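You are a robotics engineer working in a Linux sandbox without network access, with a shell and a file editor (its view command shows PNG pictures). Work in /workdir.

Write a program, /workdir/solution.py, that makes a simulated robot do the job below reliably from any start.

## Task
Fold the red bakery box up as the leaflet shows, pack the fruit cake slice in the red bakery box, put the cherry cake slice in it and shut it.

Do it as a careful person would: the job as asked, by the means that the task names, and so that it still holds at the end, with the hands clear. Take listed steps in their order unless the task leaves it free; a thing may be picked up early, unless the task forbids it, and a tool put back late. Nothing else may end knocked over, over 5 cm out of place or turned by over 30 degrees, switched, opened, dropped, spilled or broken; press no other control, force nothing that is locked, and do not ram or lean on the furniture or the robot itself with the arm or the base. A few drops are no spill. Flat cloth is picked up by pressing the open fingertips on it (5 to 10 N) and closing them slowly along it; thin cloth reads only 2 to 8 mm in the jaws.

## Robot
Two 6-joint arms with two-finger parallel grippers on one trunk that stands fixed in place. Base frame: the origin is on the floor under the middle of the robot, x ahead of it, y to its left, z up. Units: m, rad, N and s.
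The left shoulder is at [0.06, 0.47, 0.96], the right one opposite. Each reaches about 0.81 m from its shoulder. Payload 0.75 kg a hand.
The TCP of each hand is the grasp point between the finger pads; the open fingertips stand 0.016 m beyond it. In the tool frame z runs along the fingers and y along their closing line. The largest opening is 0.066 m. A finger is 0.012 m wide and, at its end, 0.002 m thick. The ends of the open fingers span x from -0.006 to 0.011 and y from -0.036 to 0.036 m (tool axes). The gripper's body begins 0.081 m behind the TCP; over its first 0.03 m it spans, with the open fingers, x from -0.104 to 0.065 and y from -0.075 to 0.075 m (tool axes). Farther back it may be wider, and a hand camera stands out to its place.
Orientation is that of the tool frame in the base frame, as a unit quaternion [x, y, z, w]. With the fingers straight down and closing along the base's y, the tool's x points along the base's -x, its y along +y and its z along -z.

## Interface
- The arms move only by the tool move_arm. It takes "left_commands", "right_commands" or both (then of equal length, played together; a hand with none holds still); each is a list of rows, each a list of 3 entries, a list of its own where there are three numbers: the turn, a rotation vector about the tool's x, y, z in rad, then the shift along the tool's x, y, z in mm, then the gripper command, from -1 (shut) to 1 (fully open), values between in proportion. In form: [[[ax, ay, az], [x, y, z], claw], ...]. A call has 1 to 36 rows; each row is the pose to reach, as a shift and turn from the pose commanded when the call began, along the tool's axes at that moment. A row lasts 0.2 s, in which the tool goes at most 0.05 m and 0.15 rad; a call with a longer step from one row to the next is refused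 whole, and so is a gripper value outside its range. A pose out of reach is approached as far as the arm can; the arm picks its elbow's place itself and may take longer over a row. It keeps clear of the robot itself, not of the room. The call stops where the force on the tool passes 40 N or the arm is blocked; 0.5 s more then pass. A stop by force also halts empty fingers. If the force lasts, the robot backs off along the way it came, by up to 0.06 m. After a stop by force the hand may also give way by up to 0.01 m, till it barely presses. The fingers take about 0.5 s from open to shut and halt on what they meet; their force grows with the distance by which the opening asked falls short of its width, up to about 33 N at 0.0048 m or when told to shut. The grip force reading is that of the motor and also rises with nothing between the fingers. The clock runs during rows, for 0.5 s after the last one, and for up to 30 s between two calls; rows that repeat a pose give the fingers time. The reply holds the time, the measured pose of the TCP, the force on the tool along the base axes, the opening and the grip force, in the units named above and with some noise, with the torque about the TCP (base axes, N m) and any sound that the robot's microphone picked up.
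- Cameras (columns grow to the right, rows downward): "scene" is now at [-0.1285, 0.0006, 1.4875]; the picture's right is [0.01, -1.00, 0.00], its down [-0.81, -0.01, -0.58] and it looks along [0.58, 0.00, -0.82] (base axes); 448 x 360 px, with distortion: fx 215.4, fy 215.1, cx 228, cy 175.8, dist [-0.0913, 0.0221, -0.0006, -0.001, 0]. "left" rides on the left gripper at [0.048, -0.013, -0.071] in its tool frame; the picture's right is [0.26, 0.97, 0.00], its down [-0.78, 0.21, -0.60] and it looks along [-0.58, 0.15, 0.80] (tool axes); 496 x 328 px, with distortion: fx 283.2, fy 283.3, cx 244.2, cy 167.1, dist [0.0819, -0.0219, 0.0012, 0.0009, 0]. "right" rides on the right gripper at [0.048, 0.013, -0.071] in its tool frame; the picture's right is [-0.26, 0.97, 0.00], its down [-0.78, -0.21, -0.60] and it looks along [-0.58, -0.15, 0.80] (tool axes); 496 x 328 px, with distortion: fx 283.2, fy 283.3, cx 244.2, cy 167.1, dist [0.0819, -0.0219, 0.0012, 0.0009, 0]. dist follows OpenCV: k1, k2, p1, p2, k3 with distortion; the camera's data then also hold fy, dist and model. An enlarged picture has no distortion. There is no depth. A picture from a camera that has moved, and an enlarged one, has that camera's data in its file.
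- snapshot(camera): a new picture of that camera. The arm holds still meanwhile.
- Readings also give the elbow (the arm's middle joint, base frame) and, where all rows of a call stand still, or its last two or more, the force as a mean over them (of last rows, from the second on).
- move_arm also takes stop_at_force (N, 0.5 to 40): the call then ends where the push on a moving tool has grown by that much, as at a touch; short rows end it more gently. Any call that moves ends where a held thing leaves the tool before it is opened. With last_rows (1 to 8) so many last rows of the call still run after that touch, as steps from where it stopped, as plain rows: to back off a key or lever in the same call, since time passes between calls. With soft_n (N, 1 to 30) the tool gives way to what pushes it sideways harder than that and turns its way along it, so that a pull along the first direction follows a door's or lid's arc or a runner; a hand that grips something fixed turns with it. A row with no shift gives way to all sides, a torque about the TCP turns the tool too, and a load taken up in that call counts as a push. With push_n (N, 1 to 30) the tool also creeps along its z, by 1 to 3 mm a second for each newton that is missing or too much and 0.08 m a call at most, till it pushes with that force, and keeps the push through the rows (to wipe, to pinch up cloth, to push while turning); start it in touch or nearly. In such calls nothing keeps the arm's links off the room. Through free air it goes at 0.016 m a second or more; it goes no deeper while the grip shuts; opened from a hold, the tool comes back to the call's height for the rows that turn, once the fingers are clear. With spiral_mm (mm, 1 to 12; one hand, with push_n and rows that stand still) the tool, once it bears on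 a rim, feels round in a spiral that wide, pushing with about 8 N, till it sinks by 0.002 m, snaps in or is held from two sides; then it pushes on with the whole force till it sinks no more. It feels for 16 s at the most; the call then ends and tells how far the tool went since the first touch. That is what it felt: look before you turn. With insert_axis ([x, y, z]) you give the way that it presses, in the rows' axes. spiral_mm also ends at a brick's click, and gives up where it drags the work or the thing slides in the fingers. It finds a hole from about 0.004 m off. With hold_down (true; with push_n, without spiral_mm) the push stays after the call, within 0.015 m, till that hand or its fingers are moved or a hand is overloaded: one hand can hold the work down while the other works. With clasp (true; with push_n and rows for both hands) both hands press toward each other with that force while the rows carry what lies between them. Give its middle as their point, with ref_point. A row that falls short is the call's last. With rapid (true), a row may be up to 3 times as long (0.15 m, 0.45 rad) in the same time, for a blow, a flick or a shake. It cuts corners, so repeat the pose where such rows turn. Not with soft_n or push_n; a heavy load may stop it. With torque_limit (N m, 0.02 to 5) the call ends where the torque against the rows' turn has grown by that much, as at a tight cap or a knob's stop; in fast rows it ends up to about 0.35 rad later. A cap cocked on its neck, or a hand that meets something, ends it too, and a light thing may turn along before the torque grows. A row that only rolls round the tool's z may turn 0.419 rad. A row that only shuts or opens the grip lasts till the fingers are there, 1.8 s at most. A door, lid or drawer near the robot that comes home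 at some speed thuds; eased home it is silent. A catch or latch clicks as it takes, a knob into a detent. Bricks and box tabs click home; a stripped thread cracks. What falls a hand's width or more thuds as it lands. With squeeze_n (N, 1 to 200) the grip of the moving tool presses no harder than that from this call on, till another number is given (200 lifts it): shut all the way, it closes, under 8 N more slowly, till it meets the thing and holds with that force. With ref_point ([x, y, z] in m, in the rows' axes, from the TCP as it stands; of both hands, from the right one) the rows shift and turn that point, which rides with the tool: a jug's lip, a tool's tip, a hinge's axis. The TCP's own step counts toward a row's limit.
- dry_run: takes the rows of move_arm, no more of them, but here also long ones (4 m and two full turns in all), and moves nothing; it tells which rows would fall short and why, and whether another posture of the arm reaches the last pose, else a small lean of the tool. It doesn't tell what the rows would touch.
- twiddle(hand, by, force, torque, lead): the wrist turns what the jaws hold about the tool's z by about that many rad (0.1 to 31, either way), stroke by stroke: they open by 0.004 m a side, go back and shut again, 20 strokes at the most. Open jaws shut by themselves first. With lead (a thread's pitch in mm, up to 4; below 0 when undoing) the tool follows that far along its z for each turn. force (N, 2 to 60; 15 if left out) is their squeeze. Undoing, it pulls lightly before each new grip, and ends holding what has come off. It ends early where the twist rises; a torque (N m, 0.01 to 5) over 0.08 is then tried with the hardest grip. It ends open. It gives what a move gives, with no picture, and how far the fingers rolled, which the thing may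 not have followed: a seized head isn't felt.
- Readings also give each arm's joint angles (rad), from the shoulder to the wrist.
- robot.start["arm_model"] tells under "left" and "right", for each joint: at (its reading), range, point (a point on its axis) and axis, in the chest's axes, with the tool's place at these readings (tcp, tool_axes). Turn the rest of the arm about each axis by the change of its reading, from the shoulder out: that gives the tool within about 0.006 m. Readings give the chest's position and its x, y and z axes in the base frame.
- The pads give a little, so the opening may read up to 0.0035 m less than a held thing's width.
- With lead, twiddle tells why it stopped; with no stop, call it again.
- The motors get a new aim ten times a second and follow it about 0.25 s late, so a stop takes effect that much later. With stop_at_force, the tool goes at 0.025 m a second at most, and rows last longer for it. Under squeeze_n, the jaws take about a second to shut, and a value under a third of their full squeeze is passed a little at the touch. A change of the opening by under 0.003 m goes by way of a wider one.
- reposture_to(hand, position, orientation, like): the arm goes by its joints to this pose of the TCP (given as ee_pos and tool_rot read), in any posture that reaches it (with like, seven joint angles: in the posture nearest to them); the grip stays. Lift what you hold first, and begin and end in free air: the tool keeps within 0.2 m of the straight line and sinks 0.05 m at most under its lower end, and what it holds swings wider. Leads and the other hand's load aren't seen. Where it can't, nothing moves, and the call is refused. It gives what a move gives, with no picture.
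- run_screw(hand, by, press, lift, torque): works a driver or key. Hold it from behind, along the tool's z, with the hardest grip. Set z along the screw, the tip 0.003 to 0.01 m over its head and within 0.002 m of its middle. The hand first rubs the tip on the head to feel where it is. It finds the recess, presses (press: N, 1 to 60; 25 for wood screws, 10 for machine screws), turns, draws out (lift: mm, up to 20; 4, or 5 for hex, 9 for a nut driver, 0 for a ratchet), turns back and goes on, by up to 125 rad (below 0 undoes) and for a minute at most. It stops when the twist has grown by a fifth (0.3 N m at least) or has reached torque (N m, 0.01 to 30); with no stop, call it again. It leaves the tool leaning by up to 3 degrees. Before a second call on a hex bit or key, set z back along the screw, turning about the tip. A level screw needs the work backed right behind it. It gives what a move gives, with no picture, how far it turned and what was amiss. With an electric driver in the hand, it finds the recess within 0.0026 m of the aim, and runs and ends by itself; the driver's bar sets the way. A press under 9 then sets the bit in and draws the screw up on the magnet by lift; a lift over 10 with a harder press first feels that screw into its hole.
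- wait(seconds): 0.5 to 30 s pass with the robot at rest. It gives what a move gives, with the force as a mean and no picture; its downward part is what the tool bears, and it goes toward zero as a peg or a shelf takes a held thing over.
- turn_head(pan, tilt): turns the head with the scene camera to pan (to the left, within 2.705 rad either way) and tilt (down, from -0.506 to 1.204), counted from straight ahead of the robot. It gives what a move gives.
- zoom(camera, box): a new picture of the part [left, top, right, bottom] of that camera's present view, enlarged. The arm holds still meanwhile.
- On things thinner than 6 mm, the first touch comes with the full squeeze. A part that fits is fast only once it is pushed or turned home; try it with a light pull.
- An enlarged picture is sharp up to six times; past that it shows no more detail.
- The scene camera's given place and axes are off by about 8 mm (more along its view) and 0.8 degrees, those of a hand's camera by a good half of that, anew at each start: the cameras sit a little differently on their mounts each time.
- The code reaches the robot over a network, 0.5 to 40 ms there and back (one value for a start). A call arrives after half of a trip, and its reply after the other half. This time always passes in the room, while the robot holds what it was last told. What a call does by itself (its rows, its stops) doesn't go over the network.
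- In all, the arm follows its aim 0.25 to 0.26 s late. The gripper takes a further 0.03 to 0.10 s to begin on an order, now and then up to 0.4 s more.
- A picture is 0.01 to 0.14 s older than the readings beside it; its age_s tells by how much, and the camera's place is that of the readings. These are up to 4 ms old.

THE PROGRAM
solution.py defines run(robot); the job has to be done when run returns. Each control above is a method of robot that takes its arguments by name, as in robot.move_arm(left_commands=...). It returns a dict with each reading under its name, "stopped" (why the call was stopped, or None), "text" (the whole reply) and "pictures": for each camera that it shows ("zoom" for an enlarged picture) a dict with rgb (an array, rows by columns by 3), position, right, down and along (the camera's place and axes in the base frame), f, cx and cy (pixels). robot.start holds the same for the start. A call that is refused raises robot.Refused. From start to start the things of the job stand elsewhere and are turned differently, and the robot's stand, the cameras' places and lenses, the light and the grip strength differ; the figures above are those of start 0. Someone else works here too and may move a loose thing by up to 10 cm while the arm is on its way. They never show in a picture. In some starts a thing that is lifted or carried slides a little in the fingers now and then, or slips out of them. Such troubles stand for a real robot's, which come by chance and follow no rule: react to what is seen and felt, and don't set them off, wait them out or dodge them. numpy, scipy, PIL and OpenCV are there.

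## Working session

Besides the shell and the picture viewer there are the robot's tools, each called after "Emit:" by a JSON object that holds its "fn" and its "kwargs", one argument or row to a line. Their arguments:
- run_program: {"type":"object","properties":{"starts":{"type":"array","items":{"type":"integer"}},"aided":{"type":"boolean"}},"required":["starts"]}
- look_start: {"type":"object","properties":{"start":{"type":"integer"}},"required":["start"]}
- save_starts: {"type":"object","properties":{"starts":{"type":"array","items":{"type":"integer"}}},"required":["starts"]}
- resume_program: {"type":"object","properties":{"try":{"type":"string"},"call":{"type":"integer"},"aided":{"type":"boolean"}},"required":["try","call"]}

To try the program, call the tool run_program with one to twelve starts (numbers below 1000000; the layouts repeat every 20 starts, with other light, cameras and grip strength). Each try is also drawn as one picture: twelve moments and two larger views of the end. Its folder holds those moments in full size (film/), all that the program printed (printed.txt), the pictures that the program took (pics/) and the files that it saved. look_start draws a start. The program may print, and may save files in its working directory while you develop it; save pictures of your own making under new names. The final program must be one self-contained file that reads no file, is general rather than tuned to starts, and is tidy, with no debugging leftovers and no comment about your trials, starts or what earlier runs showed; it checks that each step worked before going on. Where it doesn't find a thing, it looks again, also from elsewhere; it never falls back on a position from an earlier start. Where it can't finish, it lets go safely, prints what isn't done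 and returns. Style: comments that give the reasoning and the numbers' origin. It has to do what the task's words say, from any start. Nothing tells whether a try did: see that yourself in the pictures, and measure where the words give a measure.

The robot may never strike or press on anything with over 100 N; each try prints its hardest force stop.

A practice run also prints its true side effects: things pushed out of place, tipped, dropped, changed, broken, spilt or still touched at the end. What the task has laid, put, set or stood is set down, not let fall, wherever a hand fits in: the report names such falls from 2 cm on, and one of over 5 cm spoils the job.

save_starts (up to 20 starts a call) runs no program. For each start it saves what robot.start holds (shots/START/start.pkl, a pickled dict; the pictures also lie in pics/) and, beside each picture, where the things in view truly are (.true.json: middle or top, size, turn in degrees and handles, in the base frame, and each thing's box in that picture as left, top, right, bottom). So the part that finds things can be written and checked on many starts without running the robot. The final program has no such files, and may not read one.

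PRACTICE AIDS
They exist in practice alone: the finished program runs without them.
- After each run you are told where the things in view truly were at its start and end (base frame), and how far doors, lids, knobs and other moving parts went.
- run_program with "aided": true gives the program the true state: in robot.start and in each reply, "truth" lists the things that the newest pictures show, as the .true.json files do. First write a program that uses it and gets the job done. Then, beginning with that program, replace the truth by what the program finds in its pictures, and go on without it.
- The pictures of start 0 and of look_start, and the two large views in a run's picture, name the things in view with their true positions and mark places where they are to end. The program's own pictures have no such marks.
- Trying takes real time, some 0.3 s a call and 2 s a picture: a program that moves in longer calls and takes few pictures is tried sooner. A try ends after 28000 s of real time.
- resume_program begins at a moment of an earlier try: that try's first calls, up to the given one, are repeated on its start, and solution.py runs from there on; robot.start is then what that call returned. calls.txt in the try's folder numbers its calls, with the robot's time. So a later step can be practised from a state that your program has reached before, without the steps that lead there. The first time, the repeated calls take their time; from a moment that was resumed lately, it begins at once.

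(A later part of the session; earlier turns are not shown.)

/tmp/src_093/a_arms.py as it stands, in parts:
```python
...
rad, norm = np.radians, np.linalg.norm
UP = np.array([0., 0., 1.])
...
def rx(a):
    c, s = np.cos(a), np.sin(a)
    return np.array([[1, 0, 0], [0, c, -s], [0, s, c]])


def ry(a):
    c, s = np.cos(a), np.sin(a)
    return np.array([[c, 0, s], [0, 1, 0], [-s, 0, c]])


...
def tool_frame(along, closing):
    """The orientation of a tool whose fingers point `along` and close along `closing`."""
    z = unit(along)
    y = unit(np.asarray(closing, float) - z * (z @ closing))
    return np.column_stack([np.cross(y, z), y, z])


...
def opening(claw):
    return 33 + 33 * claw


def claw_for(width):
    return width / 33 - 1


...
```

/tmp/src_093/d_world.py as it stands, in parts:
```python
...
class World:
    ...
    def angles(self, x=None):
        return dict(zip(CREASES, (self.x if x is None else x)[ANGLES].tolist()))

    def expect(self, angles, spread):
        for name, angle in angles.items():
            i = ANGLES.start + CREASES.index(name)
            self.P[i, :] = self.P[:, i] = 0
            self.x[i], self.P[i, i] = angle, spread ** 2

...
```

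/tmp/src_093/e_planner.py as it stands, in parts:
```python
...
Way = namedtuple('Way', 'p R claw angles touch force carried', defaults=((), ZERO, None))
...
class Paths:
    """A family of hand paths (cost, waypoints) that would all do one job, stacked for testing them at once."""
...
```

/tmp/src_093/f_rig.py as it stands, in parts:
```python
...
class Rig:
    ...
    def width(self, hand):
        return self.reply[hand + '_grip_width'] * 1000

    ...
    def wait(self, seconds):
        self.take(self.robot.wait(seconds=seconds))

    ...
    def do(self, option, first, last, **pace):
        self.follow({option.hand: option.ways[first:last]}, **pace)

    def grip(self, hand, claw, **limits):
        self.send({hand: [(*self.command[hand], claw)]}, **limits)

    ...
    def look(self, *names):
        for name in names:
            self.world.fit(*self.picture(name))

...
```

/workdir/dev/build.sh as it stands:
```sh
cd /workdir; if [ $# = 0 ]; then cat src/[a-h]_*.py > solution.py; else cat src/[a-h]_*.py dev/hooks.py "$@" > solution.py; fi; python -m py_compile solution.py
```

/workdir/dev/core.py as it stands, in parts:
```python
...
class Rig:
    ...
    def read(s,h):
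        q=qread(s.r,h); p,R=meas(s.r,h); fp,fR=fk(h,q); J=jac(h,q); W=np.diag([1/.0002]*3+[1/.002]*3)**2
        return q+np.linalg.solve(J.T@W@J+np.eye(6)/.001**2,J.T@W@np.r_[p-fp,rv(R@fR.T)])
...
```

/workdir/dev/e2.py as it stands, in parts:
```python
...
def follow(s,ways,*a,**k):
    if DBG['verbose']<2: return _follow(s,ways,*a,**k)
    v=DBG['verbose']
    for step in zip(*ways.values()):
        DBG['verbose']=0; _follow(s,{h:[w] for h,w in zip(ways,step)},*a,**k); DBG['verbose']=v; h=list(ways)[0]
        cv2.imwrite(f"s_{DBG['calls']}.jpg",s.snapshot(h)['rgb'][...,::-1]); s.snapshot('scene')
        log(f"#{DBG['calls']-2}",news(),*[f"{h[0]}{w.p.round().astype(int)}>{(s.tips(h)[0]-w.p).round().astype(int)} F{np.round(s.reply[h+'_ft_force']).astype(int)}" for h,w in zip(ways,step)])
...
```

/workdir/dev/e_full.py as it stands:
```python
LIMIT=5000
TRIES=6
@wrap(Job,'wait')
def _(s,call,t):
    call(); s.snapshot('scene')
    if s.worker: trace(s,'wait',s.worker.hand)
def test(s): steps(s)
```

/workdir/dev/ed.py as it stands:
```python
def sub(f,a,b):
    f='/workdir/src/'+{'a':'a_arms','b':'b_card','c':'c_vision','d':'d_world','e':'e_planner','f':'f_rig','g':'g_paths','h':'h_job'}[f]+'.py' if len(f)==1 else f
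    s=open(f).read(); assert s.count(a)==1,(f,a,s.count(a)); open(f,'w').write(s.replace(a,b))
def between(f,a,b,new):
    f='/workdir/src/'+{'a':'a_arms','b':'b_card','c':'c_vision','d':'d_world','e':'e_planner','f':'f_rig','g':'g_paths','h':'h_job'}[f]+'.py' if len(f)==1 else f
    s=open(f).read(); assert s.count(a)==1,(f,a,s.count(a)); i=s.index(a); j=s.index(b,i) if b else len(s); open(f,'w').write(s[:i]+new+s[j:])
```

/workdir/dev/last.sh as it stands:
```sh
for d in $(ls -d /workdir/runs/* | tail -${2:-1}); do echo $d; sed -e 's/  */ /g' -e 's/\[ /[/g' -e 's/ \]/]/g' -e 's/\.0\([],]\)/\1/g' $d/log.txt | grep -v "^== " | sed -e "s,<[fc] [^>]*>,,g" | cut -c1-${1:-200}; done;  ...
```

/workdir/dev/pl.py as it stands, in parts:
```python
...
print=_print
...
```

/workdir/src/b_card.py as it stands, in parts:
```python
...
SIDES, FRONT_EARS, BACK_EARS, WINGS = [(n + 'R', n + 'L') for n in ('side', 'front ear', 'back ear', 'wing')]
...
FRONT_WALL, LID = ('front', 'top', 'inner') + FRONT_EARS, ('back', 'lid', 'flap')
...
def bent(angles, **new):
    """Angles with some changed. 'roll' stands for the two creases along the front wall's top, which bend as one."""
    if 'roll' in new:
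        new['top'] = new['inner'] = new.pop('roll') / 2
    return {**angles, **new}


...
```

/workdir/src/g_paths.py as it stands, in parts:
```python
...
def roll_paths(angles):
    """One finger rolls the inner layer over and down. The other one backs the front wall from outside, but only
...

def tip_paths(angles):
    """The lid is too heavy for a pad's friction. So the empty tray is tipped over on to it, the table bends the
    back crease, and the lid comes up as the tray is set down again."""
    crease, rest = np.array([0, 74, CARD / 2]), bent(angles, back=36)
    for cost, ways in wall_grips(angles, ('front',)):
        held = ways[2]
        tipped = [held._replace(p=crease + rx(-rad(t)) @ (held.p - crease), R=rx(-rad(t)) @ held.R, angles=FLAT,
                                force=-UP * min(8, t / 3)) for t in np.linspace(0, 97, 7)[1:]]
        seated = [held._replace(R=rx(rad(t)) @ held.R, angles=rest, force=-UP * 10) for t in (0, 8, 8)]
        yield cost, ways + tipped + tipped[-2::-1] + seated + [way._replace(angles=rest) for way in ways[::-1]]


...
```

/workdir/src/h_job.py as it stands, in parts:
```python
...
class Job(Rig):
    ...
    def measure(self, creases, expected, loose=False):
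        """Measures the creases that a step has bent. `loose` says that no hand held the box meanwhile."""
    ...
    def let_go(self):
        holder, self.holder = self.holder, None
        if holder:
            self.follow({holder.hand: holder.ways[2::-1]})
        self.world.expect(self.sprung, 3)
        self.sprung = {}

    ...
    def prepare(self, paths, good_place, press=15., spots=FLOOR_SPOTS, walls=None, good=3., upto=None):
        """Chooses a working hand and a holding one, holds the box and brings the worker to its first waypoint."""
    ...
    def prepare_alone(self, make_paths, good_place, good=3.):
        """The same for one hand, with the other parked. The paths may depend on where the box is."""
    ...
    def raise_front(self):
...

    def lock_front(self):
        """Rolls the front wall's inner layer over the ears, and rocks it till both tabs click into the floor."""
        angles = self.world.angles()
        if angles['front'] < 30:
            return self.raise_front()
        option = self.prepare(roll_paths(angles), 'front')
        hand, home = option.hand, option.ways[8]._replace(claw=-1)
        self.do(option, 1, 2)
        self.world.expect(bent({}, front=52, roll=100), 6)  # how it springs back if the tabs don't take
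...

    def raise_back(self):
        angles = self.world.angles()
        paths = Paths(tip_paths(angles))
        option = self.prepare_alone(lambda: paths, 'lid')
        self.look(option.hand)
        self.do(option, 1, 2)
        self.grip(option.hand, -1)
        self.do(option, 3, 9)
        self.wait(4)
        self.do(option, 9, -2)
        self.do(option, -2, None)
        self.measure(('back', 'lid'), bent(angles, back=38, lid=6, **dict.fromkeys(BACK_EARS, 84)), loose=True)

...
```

Emit:
{"fn": "resume_program", "kwargs": {
  "try": "runs/100_start31",
  "call": 420,
  "aided": true
}}

```text
start 31: the program ran to its end; ended at 492 s after 20 calls; force stops 0; side effects: none; picture: runs/101_start31/film.png
truly, at the start (base frame, m): red bakery box middle [0.326, 0.133, 0.741], turned 55.0 degrees; fruit cake slice middle [0.49, -0.087, 0.76], turned -48.0 degrees; red bakery box inside top [0.325, 0.134, 0.743], turned 55.0 degrees; cherry cake slice middle [0.56, -0.03, 0.76], turned -55.0 degrees; red bakery box left front ear middle [0.351, -0.008, 0.741], turned to -0.0 degrees (shut 90.0, open 0.0); red bakery box right side middle [0.384, 0.217, 0.741], turned to -0.0 degrees (shut 90.0, open 0.0); red bakery box left side middle [0.268, 0.049, 0.741], turned to -0.0 degrees (shut 90.0, open 0.0); red bakery box right back ear middle [0.303, 0.273, 0.741], turned to 0.0 degrees (shut 90.0, open 0.0); red bakery box wall top middle [0.432, 0.06, 0.741], turned to -0.0 degrees (shut 90.0, open 0.0); red bakery box inner wall middle [0.456, 0.044, 0.741], turned to 0.0 degrees (shut 90.0, open 0.0); red bakery box right front ear middle [0.467, 0.16, 0.741], turned to -0.0 degrees (shut 90.0, open 0.0); red bakery box front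 wall middle [0.409, 0.076, 0.741], turned to -0.0 degrees (shut 90.0, open 0.0); serving board middle [0.525, -0.058, 0.745], turned -51.0 degrees; red bakery box back wall middle [0.244, 0.189, 0.741], turned to -0.0 degrees (shut 90.0, open 0.0); red bakery box right lid wing middle [0.216, 0.32, 0.741], turned to 0.0 degrees (shut 90.0, open 0.0); red bakery box lid middle [0.167, 0.243, 0.741], turned to 0.0 degrees (shut 90.0, open 0.0)
truly, at the end (base frame, m): red bakery box middle [0.351, 0.079, 0.742], turned 3.0 degrees; fruit cake slice middle [0.49, -0.087, 0.76], turned -48.0 degrees; red bakery box inside top [0.351, 0.081, 0.743], turned 3.0 degrees; cherry cake slice middle [0.56, -0.03, 0.76], turned -55.0 degrees; red bakery box wall top middle [0.355, 0.008, 0.793], turned to 87.1 degrees (shut 90.0, open 0.0); red bakery box inner wall middle [0.355, 0.012, 0.768], turned to 92.0 degrees (shut 90.0, open 0.0); red bakery box front wall middle [0.355, 0.005, 0.767], turned to 89.4 degrees (shut 90.0, open 0.0); red bakery box right side middle [0.428, 0.083, 0.767], turned to 89.1 degrees (shut 90.0, open 0.0); red bakery box left side middle [0.275, 0.075, 0.767], turned to 89.1 degrees (shut 90.0, open 0.0); red bakery box back wall middle [0.346, 0.179, 0.742], turned to -0.0 degrees (shut 90.0, open 0.0); red bakery box right back ear middle [0.423, 0.182, 0.767], turned to -0.3 degrees (shut 90.0, open 0.0); red bakery box left back ear middle [0.269, 0.174, 0.767], turned to -1.5 degrees (shut 90.0, open 0.0); serving board middle [0.525, -0.058, 0.745], turned -51.0 degrees; red bakery box lid middle [0.341, 0.273, 0.741], turned to 0.0 degrees (shut 90.0, open 0.0); red bakery box right lid wing middle [0.433, 0.281, 0.742], turned to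 0.2 degrees (shut 90.0, open 0.0); red bakery box left lid wing middle [0.25, 0.272, 0.742], turned to 0.1 degrees (shut 90.0, open 0.0)
truly, parts that move: red bakery box left front ear turns from 90 (shut) to 0 (open) degrees: -0 at the start, -0 to 112.1 on the way, 89.6 at the end; red bakery box right side turns from 90 (shut) to 0 (open) degrees: -0 at the start, -0 to 90.4 on the way, 89.1 at the end; red bakery box left side turns from 90 (shut) to 0 (open) degrees: -0 at the start, -0 to 91.8 on the way, 89.1 at the end; red bakery box right back ear turns from 90 (shut) to 0 (open) degrees: 0 at the start, -0.3 to 0 on the way, -0.3 at the end; red bakery box wall top turns from 90 (shut) to 0 (open) degrees: -0 at the start, -0 to 94.8 on the way, 87.1 at the end; red bakery box inner wall turns from 90 (shut) to 0 (open) degrees: 0 at the start, 0 to 108.3 on the way, 92 at the end; red bakery box right front ear turns from 90 (shut) to 0 (open) degrees: -0 at the start, -0 to -0 on the way, -0 at the end; red bakery box front wall turns from 90 (shut) to 0 (open) degrees: -0 at the start, -0.1 to 90.5 on the way, 89.4 at the end
```

```bash
cd /workdir && sh dev/last.sh 170 1 | tail -20
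```

```text
/workdir/runs/101_start31
l0.1/g62/az-180t0[0,-70,56]
2 [89.6, 76.2, 102.7] [-0.4 -69.5 55.6] [-5.2, 11.8, 5.2]
!! 427 heard: click, click
3 [89.5, 80.6, 98.5] [-0.4 -69.4 55.] [-4.1, 6.1, 11.2]
4 [89.6, 83, 96.1] [-0.2 -69.3 54.6] [5, -5.8, 15.7]
5 [90.5, 83.1, 96.1] [-0.1 -68.4 54.5] [-1.9, 5.3, 16.4]
6 [90.5, 85.4, 93.8] [-0. -68.3 54.2] [5, -7.5, 21.3]
7 [89.4, 87.1, 92] [-0.2 -72. 59.4] [-2.2, 3.1, -7.3]
8 [89.4, 87.1, 92] [-1. -71. 64.4] [2.3, -3.3, -7.7]
9 [89.4, 87.1, 92] [-0.7 -72.1 107.] [0.3, -0.6, -7.5]
END 290 491.6 {'move_arm': (10, 15), 'snapshot': (10, 6)} sideR=89 sideL=89 feR=90 feL=90 front=89 top=87 inner=92 <r 351 79 z2 3 t0>  
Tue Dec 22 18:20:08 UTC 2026
```

```bash
cd /workdir && cat > /tmp/e.py <<'E'
exec(open('/workdir/dev/ed.py').read())
between('h','    def lock_front(self):','    def raise_back','''    def roll_front(self):
        """Rolls the front wall's inner layer over the ears, and rocks it so that the tabs find their slots."""
        option = self.prepare(roll_paths(self.world.angles()), 'front')
        hand, home = option.hand, option.ways[8]._replace(claw=-1)
        self.do(option, 1, 2)
        self.world.expect(bent({}, front=52, roll=100), 6)  # how it springs back if the tabs don't take
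        self.do(option, 2, 5, shift=10)
        for way in option.ways[5:9]:
            for _ in range(3):  # jaws that squeeze stick to the card, so they sink and close by turns
                for claw in (max(way.claw, claw_for(self.width(hand) + 3)), way.claw):
                    self.follow({hand: [way._replace(claw=claw)]}, 8)
                if self.width(hand) < opening(way.claw) + 4:
                    break
        self.grip(hand, -1)
        for lean in (2, 4, 5, 6):  # leaning the shut jaws against the wall shears the inner layer down
            if self.clicks < 2:
                with suppress(Stuck):
                    self.follow({hand: [home._replace(R=rx(rad(angle)) @ home.R) for angle in (7, 7, -lean, -lean)]})
        self.follow({hand: [home]})
        self.do(option, -2, None)
        self.let_go()
        if self.clicks < 2:
            self.wait(3)
            self.measure(('front', 'roll'), self.world.angles())

    def lock_front(self):
        """The front wall is rolled till it stays up, and pressed on its top till both tabs have clicked home."""
        if self.world.angles()['front'] < 30:
            return self.raise_front()
        if self.world.angles()['front'] < 80:
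            self.roll_front()
        if self.world.angles()['front'] < 80 and self.clicks < 2:
            return
        self.world.expect(dict(front=90, top=80, inner=100, **dict.fromkeys(SIDES + FRONT_EARS, 89.5)), .7)
        paths = Paths(seat_paths(self.world.angles()))
        option = self.prepare_alone(lambda: paths, 'front')
        for i in (1, 2):
            self.look(option.hand)
            self.do(option, i, i + 1)
        for push in (16, 22, 26):
            self.follow({option.hand: [option.ways[2]._replace(force=-UP * push)]})
            if self.clicks >= 2:
                break
        self.do(option, 3, None)
        if self.clicks >= 2 or self.planner.failed:  # a wall that stands a second pressing is fast, heard or not
            self.world.expect(dict(top=85, inner=95), .7)
            self.done = self.done - {'lock lost'} | {'lock'}
        self.measure(('front',), self.world.angles())

''')
sub('g','def tip_paths(angles):','''def seat_paths(angles):
    """Shut fingertips, set across the wall's top, press its inner layer down."""
    for x, lean, slant, flip in product((0, -25, 25), range(-30, 31, 10), (0, 10, 20), (1, -1)):
        R = ry(rad(lean)) @ rx(rad(-slant)) @ tool_frame(-UP, [flip, 0, 0])
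        yield abs(x) / 60 + abs(lean) / 30 + slant / 20, [
            Way(np.array([x, -69.5, 56 + up]), R, -1, angles, FRONT_WALL, -UP * push)
            for up, push in ((50, 0), (9, 0), (0, 3), (9, 0), (50, 0))]


def tip_paths(angles):''')
E
python /tmp/e.py; python - <<'E'
exec(open('/workdir/dev/pl.py').read())
R=rx(rad(-20))@tool_frame(-UP,[1,0,0]); print(R.round(2))
E
```

```text
[[ 0.   1.   0. ]
 [ 0.9  0.  -0.3]
 [-0.3  0.  -0.9]]
```

```bash
cd /workdir && sh dev/build.sh dev/e_full.py
```

```text
(no output)
```

Emit:
{"fn": "run_program", "kwargs": {
  "starts": [41,42,44,47,48,50,52,53,54,55,56,59],
  "aided": true
}}

```text
start 41: the program ran to its end; ended at 849 s after 555 calls; force stops 0; side effects: none; picture: runs/102_start41/film.png
truly, at the start (base frame, m): red bakery box middle [0.359, 0.229, 0.741], turned 59.0 degrees; fruit cake slice middle [0.481, -0.059, 0.76], turned -54.0 degrees; red bakery box inside top [0.357, 0.229, 0.743], turned 59.0 degrees; cherry cake slice middle [0.556, -0.009, 0.76], turned -61.0 degrees; red bakery box right back ear middle [0.327, 0.367, 0.741], turned to 0.0 degrees (shut 90.0, open 0.0); red bakery box right side middle [0.412, 0.316, 0.741], turned to -0.0 degrees (shut 90.0, open 0.0); red bakery box leaflet middle [0.536, 0.493, 0.873], turned -48.0 degrees; red bakery box back wall middle [0.274, 0.281, 0.741], turned to -0.0 degrees (shut 90.0, open 0.0); red bakery box right lid wing middle [0.238, 0.409, 0.741], turned to 0.0 degrees (shut 90.0, open 0.0); red bakery box right front ear middle [0.497, 0.263, 0.741], turned to -0.0 degrees (shut 90.0, open 0.0); red bakery box lid middle [0.193, 0.33, 0.741], turned to 0.0 degrees (shut 90.0, open 0.0); red bakery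 box front wall middle [0.444, 0.177, 0.741], turned to -0.0 degrees (shut 90.0, open 0.0); red bakery box left back ear middle [0.221, 0.193, 0.741], turned to 0.0 degrees (shut 90.0, open 0.0); red bakery box wall top middle [0.469, 0.161, 0.741], turned to -0.0 degrees (shut 90.0, open 0.0); red bakery box left side middle [0.306, 0.141, 0.741], turned to -0.0 degrees (shut 90.0, open 0.0); red bakery box inner wall middle [0.493, 0.147, 0.741], turned to 0.0 degrees (shut 90.0, open 0.0)
truly, at the end (base frame, m): red bakery box middle [0.363, 0.087, 0.741], turned -7.0 degrees; fruit cake slice middle [0.399, 0.097, 0.753], turned -95.0 degrees; red bakery box inside top [0.363, 0.089, 0.743], turned -7.0 degrees; cherry cake slice middle [0.334, 0.092, 0.753], turned -97.0 degrees; red bakery box lid flap middle [0.374, 0.168, 0.932], turned to 41.6 degrees (shut 90.0, open 0.0); red bakery box lid middle [0.376, 0.189, 0.848], turned to 46.5 degrees (shut 90.0, open 0.0); red bakery box leaflet middle [0.536, 0.493, 0.873], turned -48.0 degrees; red bakery box left lid wing middle [0.305, 0.179, 0.85], turned to 98.0 degrees (shut 90.0, open 0.0); red bakery box right lid wing middle [0.443, 0.16, 0.85], turned to 97.6 degrees (shut 90.0, open 0.0); red bakery box back wall middle [0.375, 0.178, 0.761], turned to 48.2 degrees (shut 90.0, open 0.0); red bakery box left back ear middle [0.324, 0.166, 0.767], turned to 86.2 degrees (shut 90.0, open 0.0); red bakery box right back ear middle [0.42, 0.153, 0.767], turned to 86.2 degrees (shut 90.0, open 0.0)
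truly, parts that move: red bakery box right back ear turns from 90 (shut) to 0 (open) degrees: 0 at the start, -11.8 to 140.4 on the way, 86.2 at the end; red bakery box right side turns from 90 (shut) to 0 (open) degrees: -0 at the start, -0 to 140.3 on the way, 89.1 at the end; red bakery box back wall turns from 90 (shut) to 0 (open) degrees: -0 at the start, -0.5 to 90.5 on the way, 48.2 at the end; red bakery box right lid wing turns from 90 (shut) to 0 (open) degrees: 0 at the start, 0 to 172 on the way, 97.6 at the end; red bakery box right front ear turns from 90 (shut) to 0 (open) degrees: -0 at the start, -11.8 to 138.1 on the way, 89.6 at the end; red bakery box lid turns from 90 (shut) to 0 (open) degrees: 0 at the start, -0.4 to 88.1 on the way, 46.5 at the end; red bakery box front wall turns from 90 (shut) to 0 (open) degrees: -0 at the start, -0 to 90.5 on the way, 89.5 at the end; red bakery box left back ear turns from 90 (shut) to 0 (open) degrees: 0 at the start, -6.1 to 139.5 on the way, 86.2 at the end
shutting the box: there is no place for the box at which the hands reach it
shutting the box: there is no place for the box at which the hands reach it
shutting the box: there is no place for the box at which the hands reach it
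shutting the box: there is no place for the box at which the hands reach it

start 42: the program ran to its end; ended at 834 s after 608 calls; force stops 1, the hardest at 40 N; side effects: none; picture: runs/102_start42/film.png
truly, at the start (base frame, m): red bakery box middle [0.352, 0.206, 0.741], turned 58.0 degrees; fruit cake slice middle [0.472, -0.036, 0.76], turned -44.0 degrees; red bakery box inside top [0.351, 0.207, 0.743], turned 58.0 degrees; cherry cake slice middle [0.538, 0.025, 0.76], turned -51.0 degrees; red bakery box right side middle [0.407, 0.292, 0.741], turned to -0.0 degrees (shut 90.0, open 0.0); red bakery box back wall middle [0.268, 0.259, 0.741], turned to -0.0 degrees (shut 90.0, open 0.0); red bakery box right back ear middle [0.323, 0.345, 0.741], turned to 0.0 degrees (shut 90.0, open 0.0); red bakery box front wall middle [0.437, 0.152, 0.741], turned to -0.0 degrees (shut 90.0, open 0.0); red bakery box left side middle [0.298, 0.119, 0.741], turned to -0.0 degrees (shut 90.0, open 0.0); red bakery box right front ear middle [0.491, 0.239, 0.741], turned to -0.0 degrees (shut 90.0, open 0.0); red bakery box wall top middle [0.461, 0.137, 0.741], turned to -0.0 degrees (shut 90.0, open 0.0); red bakery box left back ear middle [0.214, 0.173, 0.741], turned to 0.0 degrees (shut 90.0, open 0.0); red bakery box left front ear middle [0.382, 0.066, 0.741], turned to -0.0 degrees (shut 90.0, open 0.0); red bakery box inner wall middle [0.485, 0.122, 0.741], turned to 0.0 degrees (shut 90.0, open 0.0); red bakery box lid middle [0.188, 0.31, 0.741], turned to 0.0 degrees (shut 90.0, open 0.0); red bakery box right lid wing middle [0.234, 0.388, 0.741], turned to 0.0 degrees (shut 90.0, open 0.0)
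truly, at the end (base frame, m): cherry cake slice middle [0.322, 0.101, 0.753], turned -93.0 degrees; red bakery box leaflet middle [0.591, 0.43, 0.873], turned -39.0 degrees; red bakery box back wall middle [0.353, 0.171, 0.767], turned to 87.7 degrees (shut 90.0, open 0.0); red bakery box left back ear middle [0.305, 0.17, 0.767], turned to 89.6 degrees (shut 90.0, open 0.0); red bakery box lid middle [0.349, 0.103, 0.791], turned to 93.8 degrees (shut 90.0, open 0.0)
truly, parts that move: red bakery box right side turns from 90 (shut) to 0 (open) degrees: -0 at the start, -0 to 139.9 on the way, 89.5 at the end; red bakery box back wall turns from 90 (shut) to 0 (open) degrees: -0 at the start, -0.4 to 90.5 on the way, 87.7 at the end; red bakery box right back ear turns from 90 (shut) to 0 (open) degrees: 0 at the start, -10.9 to 144.6 on the way, 89.4 at the end; red bakery box front wall turns from 90 (shut) to 0 (open) degrees: -0 at the start, -0.1 to 91.5 on the way, 89.5 at the end; red bakery box left side turns from 90 (shut) to 0 (open) degrees: -0 at the start, -0 to 139.2 on the way, 88.9 at the end; red bakery box right front ear turns from 90 (shut) to 0 (open) degrees: -0 at the start, -10.9 to 139 on the way, 89.6 at the end; red bakery box wall top turns from 90 (shut) to 0 (open) degrees: -0 at the start, -0.3 to 97.2 on the way, 83.8 at the end; red bakery box left back ear turns from 90 (shut) to 0 (open) degrees: 0 at the start, -9.4 to 137.2 on the way, 89.6 at the end
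raising sideL: stopped in row 5 (right hand): the force on the tool passed its limit at 40

start 44: the program ran to its end; ended at 783 s after 529 calls; force stops 0; side effects: none; picture: runs/102_start44/film.png
truly, at the start (base frame, m): red bakery box middle [0.422, -0.005, 0.741], turned -5.0 degrees; fruit cake slice middle [0.386, -0.314, 0.76], turned -114.0 degrees; red bakery box inside top [0.422, -0.003, 0.743], turned -5.0 degrees; cherry cake slice middle [0.466, -0.356, 0.76], turned -121.0 degrees; red bakery box left side middle [0.32, 0.004, 0.741], turned to -0.0 degrees (shut 90.0, open 0.0); red bakery box left back ear middle [0.329, 0.103, 0.741], turned to 0.0 degrees (shut 90.0, open 0.0); red bakery box back wall middle [0.431, 0.094, 0.741], turned to -0.0 degrees (shut 90.0, open 0.0); red bakery box left front ear middle [0.312, -0.096, 0.741], turned to -0.0 degrees (shut 90.0, open 0.0); red bakery box front wall middle [0.413, -0.104, 0.741], turned to -0.0 degrees (shut 90.0, open 0.0); red bakery box left lid wing middle [0.349, 0.2, 0.741], turned to 0.0 degrees (shut 90.0, open 0.0); red bakery box lid middle [0.439, 0.189, 0.741], turned to 0.0 degrees (shut 90.0, open 0.0); red bakery box right side middle [0.524, -0.014, 0.741], turned to -0.0 degrees (shut 90.0, open 0.0); red bakery box wall top middle [0.411, -0.133, 0.741], turned to -0.0 degrees (shut 90.0, open 0.0); red bakery box right back ear middle [0.533, 0.085, 0.741], turned to 0.0 degrees (shut 90.0, open 0.0); red bakery box inner wall middle [0.408, -0.161, 0.741], turned to 0.0 degrees (shut 90.0, open 0.0); serving board middle [0.426, -0.335, 0.745], turned -117.0 degrees
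truly, at the end (base frame, m): red bakery box middle [0.363, -0.113, 0.741], turned -1.0 degrees; fruit cake slice middle [0.4, -0.112, 0.753], turned 89.0 degrees; red bakery box inside top [0.363, -0.112, 0.743], turned -1.0 degrees; cherry cake slice middle [0.331, -0.109, 0.753], turned -92.0 degrees; serving board middle [0.426, -0.335, 0.745], turned -117.0 degrees; red bakery box wall top middle [0.362, -0.184, 0.793], turned to 81.8 degrees (shut 90.0, open 0.0); red bakery box front wall middle [0.362, -0.188, 0.767], turned to 89.5 degrees (shut 90.0, open 0.0); red bakery box inner wall middle [0.362, -0.181, 0.768], turned to 97.3 degrees (shut 90.0, open 0.0); red bakery box lid flap middle [0.365, 0.031, 0.902], turned to 76.3 degrees (shut 90.0, open 0.0); red bakery box right side middle [0.44, -0.115, 0.767], turned to 88.8 degrees (shut 90.0, open 0.0); red bakery box left side middle [0.286, -0.112, 0.767], turned to 88.7 degrees (shut 90.0, open 0.0)
truly, parts that move: red bakery box left side turns from 90 (shut) to 0 (open) degrees: -0 at the start, -0 to 138.4 on the way, 88.7 at the end; red bakery box left back ear turns from 90 (shut) to 0 (open) degrees: 0 at the start, -7.7 to 136.7 on the way, 82 at the end; red bakery box back wall turns from 90 (shut) to 0 (open) degrees: -0 at the start, -1 to 90.5 on the way, 27.8 at the end; red bakery box left front ear turns from 90 (shut) to 0 (open) degrees: -0 at the start, -7.7 to 137.1 on the way, 89.8 at the end; red bakery box front wall turns from 90 (shut) to 0 (open) degrees: -0 at the start, -0 to 90.5 on the way, 89.5 at the end; red bakery box left lid wing turns from 90 (shut) to 0 (open) degrees: 0 at the start, 0 to 172 on the way, 100.2 at the end; red bakery box lid turns from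 90 (shut) to 0 (open) degrees: 0 at the start, -0.1 to 105 on the way, 70.7 at the end; red bakery box right side turns from 90 (shut) to 0 (open) degrees: -0 at the start, -0 to 136.4 on the way, 88.8 at the end
shutting the box: there is no place for the box at which the hands reach it
shutting the box: there is no place for the box at which the hands reach it
shutting the box: there is no place for the box at which the hands reach it
shutting the box: there is no place for the box at which the hands reach it

start 47: the program ran to its end; ended at 683 s after 498 calls; force stops 0; side effects: none; picture: runs/102_start47/film.png
truly, at the start (base frame, m): red bakery box middle [0.406, 0.188, 0.741], turned 68.0 degrees; fruit cake slice middle [0.507, -0.116, 0.76], turned -47.0 degrees; red bakery box inside top [0.404, 0.189, 0.743], turned 68.0 degrees; cherry cake slice middle [0.576, -0.059, 0.76], turned -54.0 degrees; red bakery box right back ear middle [0.353, 0.32, 0.741], turned to 0.0 degrees (shut 90.0, open 0.0); red bakery box right side middle [0.445, 0.283, 0.741], turned to -0.0 degrees (shut 90.0, open 0.0); red bakery box left side middle [0.367, 0.094, 0.741], turned to -0.0 degrees (shut 90.0, open 0.0); red bakery box back wall middle [0.313, 0.226, 0.741], turned to -0.0 degrees (shut 90.0, open 0.0); red bakery box left front ear middle [0.459, 0.056, 0.741], turned to -0.0 degrees (shut 90.0, open 0.0); red bakery box right lid wing middle [0.258, 0.348, 0.741], turned to 0.0 degrees (shut 90.0, open 0.0); red bakery box left back ear middle [0.275, 0.132, 0.741], turned to 0.0 degrees (shut 90.0, open 0.0); serving board middle [0.542, -0.087, 0.745], turned -50.0 degrees; red bakery box right front ear middle [0.537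, 0.245, 0.741], turned to -0.0 degrees (shut 90.0, open 0.0); red bakery box lid middle [0.226, 0.262, 0.741], turned to 0.0 degrees (shut 90.0, open 0.0); red bakery box front wall middle [0.498, 0.15, 0.741], turned to -0.0 degrees (shut 90.0, open 0.0); red bakery box leaflet middle [0.673, 0.345, 0.873], turned -50.0 degrees
truly, at the end (base frame, m): red bakery box leaflet middle [0.673, 0.345, 0.873], turned -50.0 degrees; red bakery box back wall middle [0.353, 0.104, 0.767], turned to 87.6 degrees (shut 90.0, open 0.0)
truly, parts that move: red bakery box right back ear turns from 90 (shut) to 0 (open) degrees: 0 at the start, -7.1 to 142.8 on the way, 89.4 at the end; red bakery box right side turns from 90 (shut) to 0 (open) degrees: -0 at the start, -0 to 138.1 on the way, 89.5 at the end; red bakery box left side turns from 90 (shut) to 0 (open) degrees: -0 at the start, -0 to 141.2 on the way, 89.5 at the end; red bakery box back wall turns from 90 (shut) to 0 (open) degrees: -0 at the start, -0.5 to 90.5 on the way, 87.6 at the end; red bakery box left front ear turns from 90 (shut) to 0 (open) degrees: -0 at the start, -13.6 to 137.1 on the way, 89.9 at the end; red bakery box right lid wing turns from 90 (shut) to 0 (open) degrees: 0 at the start, 0 to 172 on the way, 100.8 at the end; red bakery box left back ear turns from 90 (shut) to 0 (open) degrees: 0 at the start, -13.6 to 138.2 on the way, 89.4 at the end; red bakery box right front ear turns from 90 (shut) to 0 (open) degrees: -0 at the start, -7.2 to 138.4 on the way, 89.6 at the end

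start 48: the program ran to its end; ended at 811 s after 611 calls; force stops 1, the hardest at 40 N; side effects: none; picture: runs/102_start48/film.png
truly, at the start (base frame, m): red bakery box middle [0.335, 0.139, 0.741], turned 45.0 degrees; fruit cake slice middle [0.535, -0.081, 0.76], turned -59.0 degrees; red bakery box inside top [0.333, 0.14, 0.743], turned 45.0 degrees; cherry cake slice middle [0.615, -0.039, 0.76], turned -66.0 degrees; red bakery box right side middle [0.407, 0.21, 0.741], turned to -0.0 degrees (shut 90.0, open 0.0); red bakery box right back ear middle [0.337, 0.281, 0.741], turned to 0.0 degrees (shut 90.0, open 0.0); red bakery box right front ear middle [0.477, 0.139, 0.741], turned to -0.0 degrees (shut 90.0, open 0.0); red bakery box leaflet middle [0.61, 0.443, 0.873], turned -35.0 degrees; red bakery box back wall middle [0.265, 0.21, 0.741], turned to -0.0 degrees (shut 90.0, open 0.0); red bakery box right lid wing middle [0.261, 0.343, 0.741], turned to 0.0 degrees (shut 90.0, open 0.0); red bakery box left front ear middle [0.332, -0.004, 0.741], turned to -0.0 degrees (shut 90.0, open 0.0); red bakery box front wall middle [0.405, 0.068, 0.741], turned to -0.0 degrees (shut 90.0, open 0.0); red bakery box wall top middle [0.425, 0.047, 0.741], turned to -0.0 degrees (shut 90.0, open 0.0); red bakery box lid middle [0.198, 0.277, 0.741], turned to 0.0 degrees (shut 90.0, open 0.0); red bakery box inner wall middle [0.445, 0.027, 0.741], turned to 0.0 degrees (shut 90.0, open 0.0); red bakery box left side middle [0.262, 0.067, 0.741], turned to -0.0 degrees (shut 90.0, open 0.0)
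truly, at the end (base frame, m): red bakery box middle [0.36, 0.039, 0.741], turned -2.0 degrees; fruit cake slice middle [0.393, 0.041, 0.753], turned -90.0 degrees; red bakery box inside top [0.36, 0.041, 0.743], turned -2.0 degrees; cherry cake slice middle [0.331, 0.042, 0.753], turned -91.0 degrees; red bakery box lid flap middle [0.363, 0.129, 0.926], turned to 61.6 degrees (shut 90.0, open 0.0); red bakery box lid middle [0.364, 0.148, 0.848], turned to 44.2 degrees (shut 90.0, open 0.0); red bakery box leaflet middle [0.61, 0.443, 0.873], turned -35.0 degrees; red bakery box left lid wing middle [0.292, 0.131, 0.85], turned to 92.5 degrees (shut 90.0, open 0.0); red bakery box right lid wing middle [0.436, 0.126, 0.85], turned to 86.3 degrees (shut 90.0, open 0.0); red bakery box back wall middle [0.363, 0.131, 0.76], turned to 46.4 degrees (shut 90.0, open 0.0); red bakery box right back ear middle [0.411, 0.11, 0.768], turned to 85.7 degrees (shut 90.0, open 0.0); red bakery box left back ear middle [0.314, 0.114, 0.768], turned to 85.7 degrees (shut 90.0, open 0.0)
truly, parts that move: red bakery box right side turns from 90 (shut) to 0 (open) degrees: -0 at the start, -0 to 140.3 on the way, 88.8 at the end; red bakery box right back ear turns from 90 (shut) to 0 (open) degrees: 0 at the start, -11.7 to 141.2 on the way, 85.7 at the end; red bakery box right front ear turns from 90 (shut) to 0 (open) degrees: -0 at the start, -11.7 to 138 on the way, 89.6 at the end; red bakery box back wall turns from 90 (shut) to 0 (open) degrees: -0 at the start, -0.3 to 90.6 on the way, 46.4 at the end; red bakery box right lid wing turns from 90 (shut) to 0 (open) degrees: 0 at the start, 0 to 150.7 on the way, 86.3 at the end; red bakery box left front ear turns from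 90 (shut) to 0 (open) degrees: -0 at the start, -10.4 to 137.6 on the way, 89.9 at the end; red bakery box front wall turns from 90 (shut) to 0 (open) degrees: -0 at the start, -0 to 90.9 on the way, 89.5 at the end; red bakery box wall top turns from 90 (shut) to 0 (open) degrees: -0 at the start, -0.1 to 97.9 on the way, 80.7 at the end
raising the front wall: stopped in row 5 (right hand): the force on the tool passed its li
packing the fruit cake slice: stopped in row 5 (right hand): the held thing left the tool;
packing the fruit cake slice: stopped in row 6 (right hand): the held thing left the tool;
shutting the box: there is no place for the box at which the hands reach it
shutting the box: there is no place for the box at which the hands reach it
shutting the box: there is no place for the box at which the hands reach it
shutting the box: there is no place for the box at which the hands reach it

start 50: the program ran to its end; ended at 685 s after 469 calls; force stops 0; side effects: none; picture: runs/102_start50/film.png
truly, at the start (base frame, m): red bakery box middle [0.508, -0.03, 0.741], turned 3.0 degrees; fruit cake slice middle [0.354, -0.32, 0.76], turned -90.0 degrees; red bakery box inside top [0.508, -0.028, 0.743], turned 3.0 degrees; cherry cake slice middle [0.444, -0.325, 0.76], turned -97.0 degrees; red bakery box left back ear middle [0.401, 0.065, 0.741], turned to 0.0 degrees (shut 90.0, open 0.0); serving board middle [0.399, -0.323, 0.745], turned -93.0 degrees; red bakery box left side middle [0.406, -0.034, 0.741], turned to -0.0 degrees (shut 90.0, open 0.0); red bakery box left lid wing middle [0.408, 0.164, 0.741], turned to 0.0 degrees (shut 90.0, open 0.0); red bakery box back wall middle [0.503, 0.07, 0.741],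 turned to -0.0 degrees (shut 90.0, open 0.0); red bakery box left front ear middle [0.41, -0.134, 0.741], turned to -0.0 degrees (shut 90.0, open 0.0); red bakery box lid middle [0.499, 0.165, 0.741], turned to 0.0 degrees (shut 90.0, open 0.0); red bakery box inner wall middle [0.515, -0.187, 0.741], turned to 0.0 degrees (shut 90.0, open 0.0); red bakery box front wall middle [0.512, -0.129, 0.741], turned to -0.0 degrees (shut 90.0, open 0.0); red bakery box wall top middle [0.513, -0.158, 0.741], turned to -0.0 degrees (shut 90.0, open 0.0); red bakery box right back ear middle [0.605, 0.074, 0.741], turned to 0.0 degrees (shut 90.0, open 0.0); red bakery box right side middle [0.61, -0.025, 0.741], turned to -0.0 degrees (shut 90.0, open 0.0)
truly, at the end (base frame, m): red bakery box middle [0.362, 0.024, 0.741], turned -1.0 degrees; fruit cake slice middle [0.391, 0.022, 0.753], turned 89.0 degrees; red bakery box inside top [0.362, 0.026, 0.743], turned -1.0 degrees; cherry cake slice middle [0.33, 0.023, 0.753], turned 89.0 degrees; red bakery box lid flap middle [0.364, 0.113, 0.925], turned to 70.7 degrees (shut 90.0, open 0.0); red bakery box lid middle [0.364, 0.132, 0.849], turned to 40.6 degrees (shut 90.0, open 0.0); serving board middle [0.399, -0.323, 0.745], turned -93.0 degrees; red bakery box right lid wing middle [0.432, 0.112, 0.852], turned to 99.8 degrees (shut 90.0, open 0.0); red bakery box left lid wing middle [0.295, 0.115, 0.852], turned to 99.7 degrees (shut 90.0, open 0.0); red bakery box back wall middle [0.364, 0.115, 0.761], turned to 49.1 degrees (shut 90.0, open 0.0)
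truly, parts that move: red bakery box left back ear turns from 90 (shut) to 0 (open) degrees: 0 at the start, -3.3 to 139.1 on the way, 86.3 at the end; red bakery box left side turns from 90 (shut) to 0 (open) degrees: -0 at the start, -0 to 136.2 on the way, 88.7 at the end; red bakery box left lid wing turns from 90 (shut) to 0 (open) degrees: 0 at the start, 0 to 172 on the way, 99.7 at the end; red bakery box back wall turns from 90 (shut) to 0 (open) degrees: -0 at the start, -0.3 to 90.5 on the way, 49.1 at the end; red bakery box left front ear turns from 90 (shut) to 0 (open) degrees: -0 at the start, -3.3 to 136.8 on the way, 89.8 at the end; red bakery box lid turns from 90 (shut) to 0 (open) degrees: 0 at the start, -0.1 to 78.4 on the way, 40.6 at the end; red bakery box inner wall turns from 90 (shut) to 0 (open) degrees: 0 at the start, -0.8 to 107.4 on the way, 99.8 at the end; red bakery box front wall turns from 90 (shut) to 0 (open) degrees: -0 at the start, -0.1 to 90.5 on the way, 89.5 at the end
shutting the box: there is no place for the box at which the hands reach it
shutting the box: there is no place for the box at which the hands reach it
shutting the box: there is no place for the box at which the hands reach it
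shutting the box: there is no place for the box at which the hands reach it

start 52: the program ran to its end; ended at 688 s after 497 calls; force stops 1, the hardest at 40 N; side effects: none; picture: runs/102_start52/film.png
truly, at the start (base frame, m): red bakery box middle [0.441, 0.203, 0.741], turned 39.0 degrees; fruit cake slice middle [0.522, -0.102, 0.76], turned -60.0 degrees; red bakery box inside top [0.44, 0.204, 0.743], turned 39.0 degrees; cherry cake slice middle [0.602, -0.061, 0.76], turned -67.0 degrees; red bakery box leaflet middle [0.629, 0.394, 0.873], turned -58.0 degrees; red bakery box right back ear middle [0.457, 0.344, 0.741], turned to 0.0 degrees (shut 90.0, open 0.0); red bakery box right lid wing middle [0.387, 0.414, 0.741], turned to 0.0 degrees (shut 90.0, open 0.0); red bakery box back wall middle [0.378, 0.28, 0.741], turned to -0.0 degrees (shut 90.0, open 0.0); red bakery box lid middle [0.318, 0.354, 0.741], turned to 0.0 degrees (shut 90.0, open 0.0); red bakery box right side middle [0.52, 0.268, 0.741], turned to -0.0 degrees (shut 90.0, open 0.0); red bakery box lid flap middle [0.261, 0.423, 0.741], turned to 0.0 degrees (shut 90.0, open 0.0); red bakery box left back ear middle [0.299, 0.216, 0.741], turned to 0.0 degrees (shut 90.0, open 0.0); red bakery box left lid wing middle [0.245, 0.298, 0.741], turned to 0.0 degrees (shut 90.0, open 0.0); red bakery box left side middle [0.361, 0.138, 0.741], turned to -0.0 degrees (shut 90.0, open 0.0); red bakery box right front ear middle [0.583, 0.19, 0.741], turned to -0.0 degrees (shut 90.0, open 0.0); red bakery box front wall middle [0.504, 0.126, 0.741], turned to -0.0 degrees (shut 90.0, open 0.0)
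truly, at the end (base frame, m): red bakery box middle [0.367, 0.075, 0.741], turned -4.0 degrees; red bakery box leaflet middle [0.629, 0.394, 0.873], turned -58.0 degrees; red bakery box back wall middle [0.372, 0.149, 0.767], turned to 89.7 degrees (shut 90.0, open 0.0); red bakery box lid middle [0.368, 0.08, 0.79], turned to 92.3 degrees (shut 90.0, open 0.0)
truly, parts that move: red bakery box right back ear turns from 90 (shut) to 0 (open) degrees: 0 at the start, -10.9 to 141.2 on the way, 89.6 at the end; red bakery box right lid wing turns from 90 (shut) to 0 (open) degrees: 0 at the start, 0 to 172 on the way, 95.9 at the end; red bakery box back wall turns from 90 (shut) to 0 (open) degrees: -0 at the start, -0.7 to 89.8 on the way, 89.7 at the end; red bakery box lid turns from 90 (shut) to 0 (open) degrees: 0 at the start, -0.2 to 92.3 on the way, 92.3 at the end; red bakery box right side turns from 90 (shut) to 0 (open) degrees: -0 at the start, -0 to 139.9 on the way, 89.4 at the end; red bakery box lid flap turns from 90 (shut) to 0 (open) degrees: 0 at the start, -9.6 to 112.5 on the way, 87.9 at the end; red bakery box left back ear turns from 90 (shut) to 0 (open) degrees: 0 at the start, -7.8 to 137.5 on the way, 89.6 at the end; red bakery box left lid wing turns from 90 (shut) to 0 (open) degrees: 0 at the start, 0 to 172 on the way, 100.8 at the end
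raising sideL: stopped in row 2 (left hand): the force on the tool passed its limit at 40

start 53: the program ran to its end; ended at 718 s after 522 calls; force stops 1, the hardest at 40 N; side effects: none; picture: runs/102_start53/film.png
truly, at the start (base frame, m): red bakery box middle [0.422, 0.218, 0.741], turned 63.0 degrees; fruit cake slice middle [0.517, -0.119, 0.76], turned -27.0 degrees; red bakery box inside top [0.421, 0.219, 0.743], turned 63.0 degrees; cherry cake slice middle [0.562, -0.042, 0.76], turned -34.0 degrees; red bakery box left front ear middle [0.464, 0.082, 0.741], turned to -0.0 degrees (shut 90.0, open 0.0); red bakery box left side middle [0.375, 0.128, 0.741], turned to -0.0 degrees (shut 90.0, open 0.0); serving board middle [0.539, -0.08, 0.745], turned -30.0 degrees; red bakery box back wall middle [0.334, 0.264, 0.741], turned to -0.0 degrees (shut 90.0, open 0.0); red bakery box left back ear middle [0.287, 0.173, 0.741], turned to 0.0 degrees (shut 90.0, open 0.0); red bakery box lid middle [0.25, 0.308, 0.741], turned to 0.0 degrees (shut 90.0, open 0.0); red bakery box right back ear middle [0.381, 0.355, 0.741], turned to 0.0 degrees (shut 90.0, open 0.0); red bakery box left lid wing middle [0.205, 0.228, 0.741], turned to 0.0 degrees (shut 90.0, open 0.0); red bakery box right side middle [0.469, 0.309, 0.741], turned to -0.0 degrees (shut 90.0, open 0.0); red bakery box right lid wing middle [0.289, 0.39, 0.741], turned to 0.0 degrees (shut 90.0, open 0.0); red bakery box front wall middle [0.511, 0.173, 0.741], turned to -0.0 degrees (shut 90.0, open 0.0); red bakery box wall top middle [0.537, 0.159, 0.741], turned to -0.0 degrees (shut 90.0, open 0.0)
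truly, at the end (base frame, m): red bakery box leaflet middle [0.669, 0.343, 0.873], turned -46.0 degrees; red bakery box back wall middle [0.363, 0.104, 0.767], turned to 87.7 degrees (shut 90.0, open 0.0)
truly, parts that move: red bakery box left front ear turns from 90 (shut) to 0 (open) degrees: -0 at the start, -12 to 135 on the way, 89.6 at the end; red bakery box left side turns from 90 (shut) to 0 (open) degrees: -0 at the start, -0 to 140.4 on the way, 89.5 at the end; red bakery box back wall turns from 90 (shut) to 0 (open) degrees: -0 at the start, -0.1 to 90.5 on the way, 87.7 at the end; red bakery box left back ear turns from 90 (shut) to 0 (open) degrees: 0 at the start, -12 to 136.9 on the way, 89.7 at the end; red bakery box lid turns from 90 (shut) to 0 (open) degrees: 0 at the start, -0.2 to 94 on the way, 94 at the end; red bakery box right back ear turns from 90 (shut) to 0 (open) degrees: 0 at the start, -10.7 to 144.1 on the way, 89.7 at the end; red bakery box left lid wing turns from 90 (shut) to 0 (open) degrees: 0 at the start, 0 to 172 on the way, 99.1 at the end; red bakery box right side turns from 90 (shut) to 0 (open) degrees: -0 at the start, -0 to 139.8 on the way, 89.5 at the end
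raising the front wall: stopped in row 6 (right hand): the force on the tool passed its li

start 54: the program ran to its end; ended at 684 s after 498 calls; force stops 1, the hardest at 46 N; side effects: none; picture: runs/102_start54/film.png
truly, at the start (base frame, m): red bakery box middle [0.427, 0.15, 0.741], turned 67.0 degrees; fruit cake slice middle [0.538, -0.121, 0.76], turned -38.0 degrees; red bakery box inside top [0.425, 0.151, 0.743], turned 67.0 degrees; cherry cake slice middle [0.597, -0.054, 0.76], turned -45.0 degrees; red bakery box back wall middle [0.335, 0.189, 0.741], turned to -0.0 degrees (shut 90.0, open 0.0); red bakery box right back ear middle [0.376, 0.283, 0.741], turned to 0.0 degrees (shut 90.0, open 0.0); red bakery box right side middle [0.467, 0.244, 0.741], turned to -0.0 degrees (shut 90.0, open 0.0); red bakery box lid middle [0.248, 0.227, 0.741], turned to 0.0 degrees (shut 90.0, open 0.0); red bakery box left back ear middle [0.295, 0.095, 0.741], turned to 0.0 degrees (shut 90.0, open 0.0); red bakery box right lid wing middle [0.281, 0.312, 0.741], turned to 0.0 degrees (shut 90.0, open 0.0); red bakery box left side middle [0.386, 0.056, 0.741], turned to -0.0 degrees (shut 90.0, open 0.0); red bakery box left lid wing middle [0.209, 0.144, 0.741], turned to 0.0 degrees (shut 90.0, open 0.0); red bakery box front wall middle [0.518, 0.111, 0.741], turned to -0.0 degrees (shut 90.0, open 0.0); red bakery box right front ear middle [0.559, 0.204, 0.741], turned to -0.0 degrees (shut 90.0, open 0.0); red bakery box wall top middle [0.545, 0.099, 0.741], turned to -0.0 degrees (shut 90.0, open 0.0); red bakery box left front ear middle [0.478, 0.017, 0.741], turned to -0.0 degrees (shut 90.0, open 0.0)
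truly, at the end (base frame, m): red bakery box middle [0.366, 0.037, 0.741], turned 0.0 degrees; fruit cake slice middle [0.404, 0.036, 0.753], turned 90.0 degrees; red bakery box inside top [0.366, 0.038, 0.743], turned 0.0 degrees; cherry cake slice middle [0.337, 0.031, 0.753], turned 89.0 degrees; red bakery box lid flap middle [0.367, 0.185, 0.92], turned to 55.4 degrees (shut 90.0, open 0.0); red bakery box lid middle [0.367, 0.174, 0.838], turned to 31.9 degrees (shut 90.0, open 0.0); red bakery box right lid wing middle [0.437, 0.156, 0.848], turned to 94.7 degrees (shut 90.0, open 0.0); red bakery box left lid wing middle [0.298, 0.157, 0.848], turned to 99.3 degrees (shut 90.0, open 0.0); red bakery box leaflet middle [0.69, 0.328, 0.873], turned -43.0 degrees; red bakery box back wall middle [0.367, 0.131, 0.757], turned to 38.5 degrees (shut 90.0, open 0.0); red bakery box right back ear middle [0.415, 0.11, 0.768], turned to 84.3 degrees (shut 90.0, open 0.0); red bakery box left back ear middle [0.318, 0.111, 0.768], turned to 84.3 degrees (shut 90.0, open 0.0)
truly, parts that move: red bakery box back wall turns from 90 (shut) to 0 (open) degrees: -0 at the start, -0.1 to 90.6 on the way, 38.5 at the end; red bakery box right back ear turns from 90 (shut) to 0 (open) degrees: 0 at the start, -13.7 to 141.2 on the way, 84.3 at the end; red bakery box right side turns from 90 (shut) to 0 (open) degrees: -0 at the start, -0 to 141.2 on the way, 88.6 at the end; red bakery box lid turns from 90 (shut) to 0 (open) degrees: 0 at the start, -0.2 to 68.5 on the way, 31.9 at the end; red bakery box left back ear turns from 90 (shut) to 0 (open) degrees: 0 at the start, -5.8 to 136.1 on the way, 84.3 at the end; red bakery box right lid wing turns from 90 (shut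) to 0 (open) degrees: 0 at the start, 0 to 168.3 on the way, 94.7 at the end; red bakery box left side turns from 90 (shut) to 0 (open) degrees: -0 at the start, -0 to 137.4 on the way, 88.6 at the end; red bakery box left lid wing turns from 90 (shut) to 0 (open) degrees: 0 at the start, 0 to 172 on the way, 99.3 at the end
shutting the box: stopped in row 1 (right hand): the force on the tool passed its limit at

start 55: the program ran to its end; ended at 639 s after 483 calls; force stops 0; side effects: none; picture: runs/102_start55/film.png
truly, at the start (base frame, m): red bakery box middle [0.395, 0.181, 0.741], turned 17.0 degrees; fruit cake slice middle [0.488, -0.145, 0.76], turned -52.0 degrees; red bakery box inside top [0.395, 0.183, 0.743], turned 17.0 degrees; cherry cake slice middle [0.562, -0.093, 0.76], turned -59.0 degrees; red bakery box left side middle [0.298, 0.151, 0.741], turned to -0.0 degrees (shut 90.0, open 0.0); red bakery box left front ear middle [0.327, 0.056, 0.741], turned to -0.0 degrees (shut 90.0, open 0.0); red bakery box left back ear middle [0.269, 0.246, 0.741], turned to 0.0 degrees (shut 90.0, open 0.0); red bakery box front wall middle [0.424, 0.085, 0.741], turned to -0.0 degrees (shut 90.0, open 0.0); red bakery box wall top middle [0.433, 0.058, 0.741], turned to -0.0 degrees (shut 90.0, open 0.0); red bakery box back wall middle [0.366, 0.276, 0.741], turned to -0.0 degrees (shut 90.0, open 0.0); red bakery box inner wall middle [0.441, 0.031, 0.741], turned to 0.0 degrees (shut 90.0, open 0.0); red bakery box left lid wing middle [0.25, 0.343, 0.741], turned to 0.0 degrees (shut 90.0, open 0.0); red bakery box right side middle [0.493, 0.211, 0.741], turned to -0.0 degrees (shut 90.0, open 0.0); red bakery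 box right front ear middle [0.522, 0.115, 0.741], turned to -0.0 degrees (shut 90.0, open 0.0); red bakery box lid middle [0.339, 0.367, 0.741], turned to 0.0 degrees (shut 90.0, open 0.0); red bakery box right back ear middle [0.464, 0.306, 0.741], turned to 0.0 degrees (shut 90.0, open 0.0)
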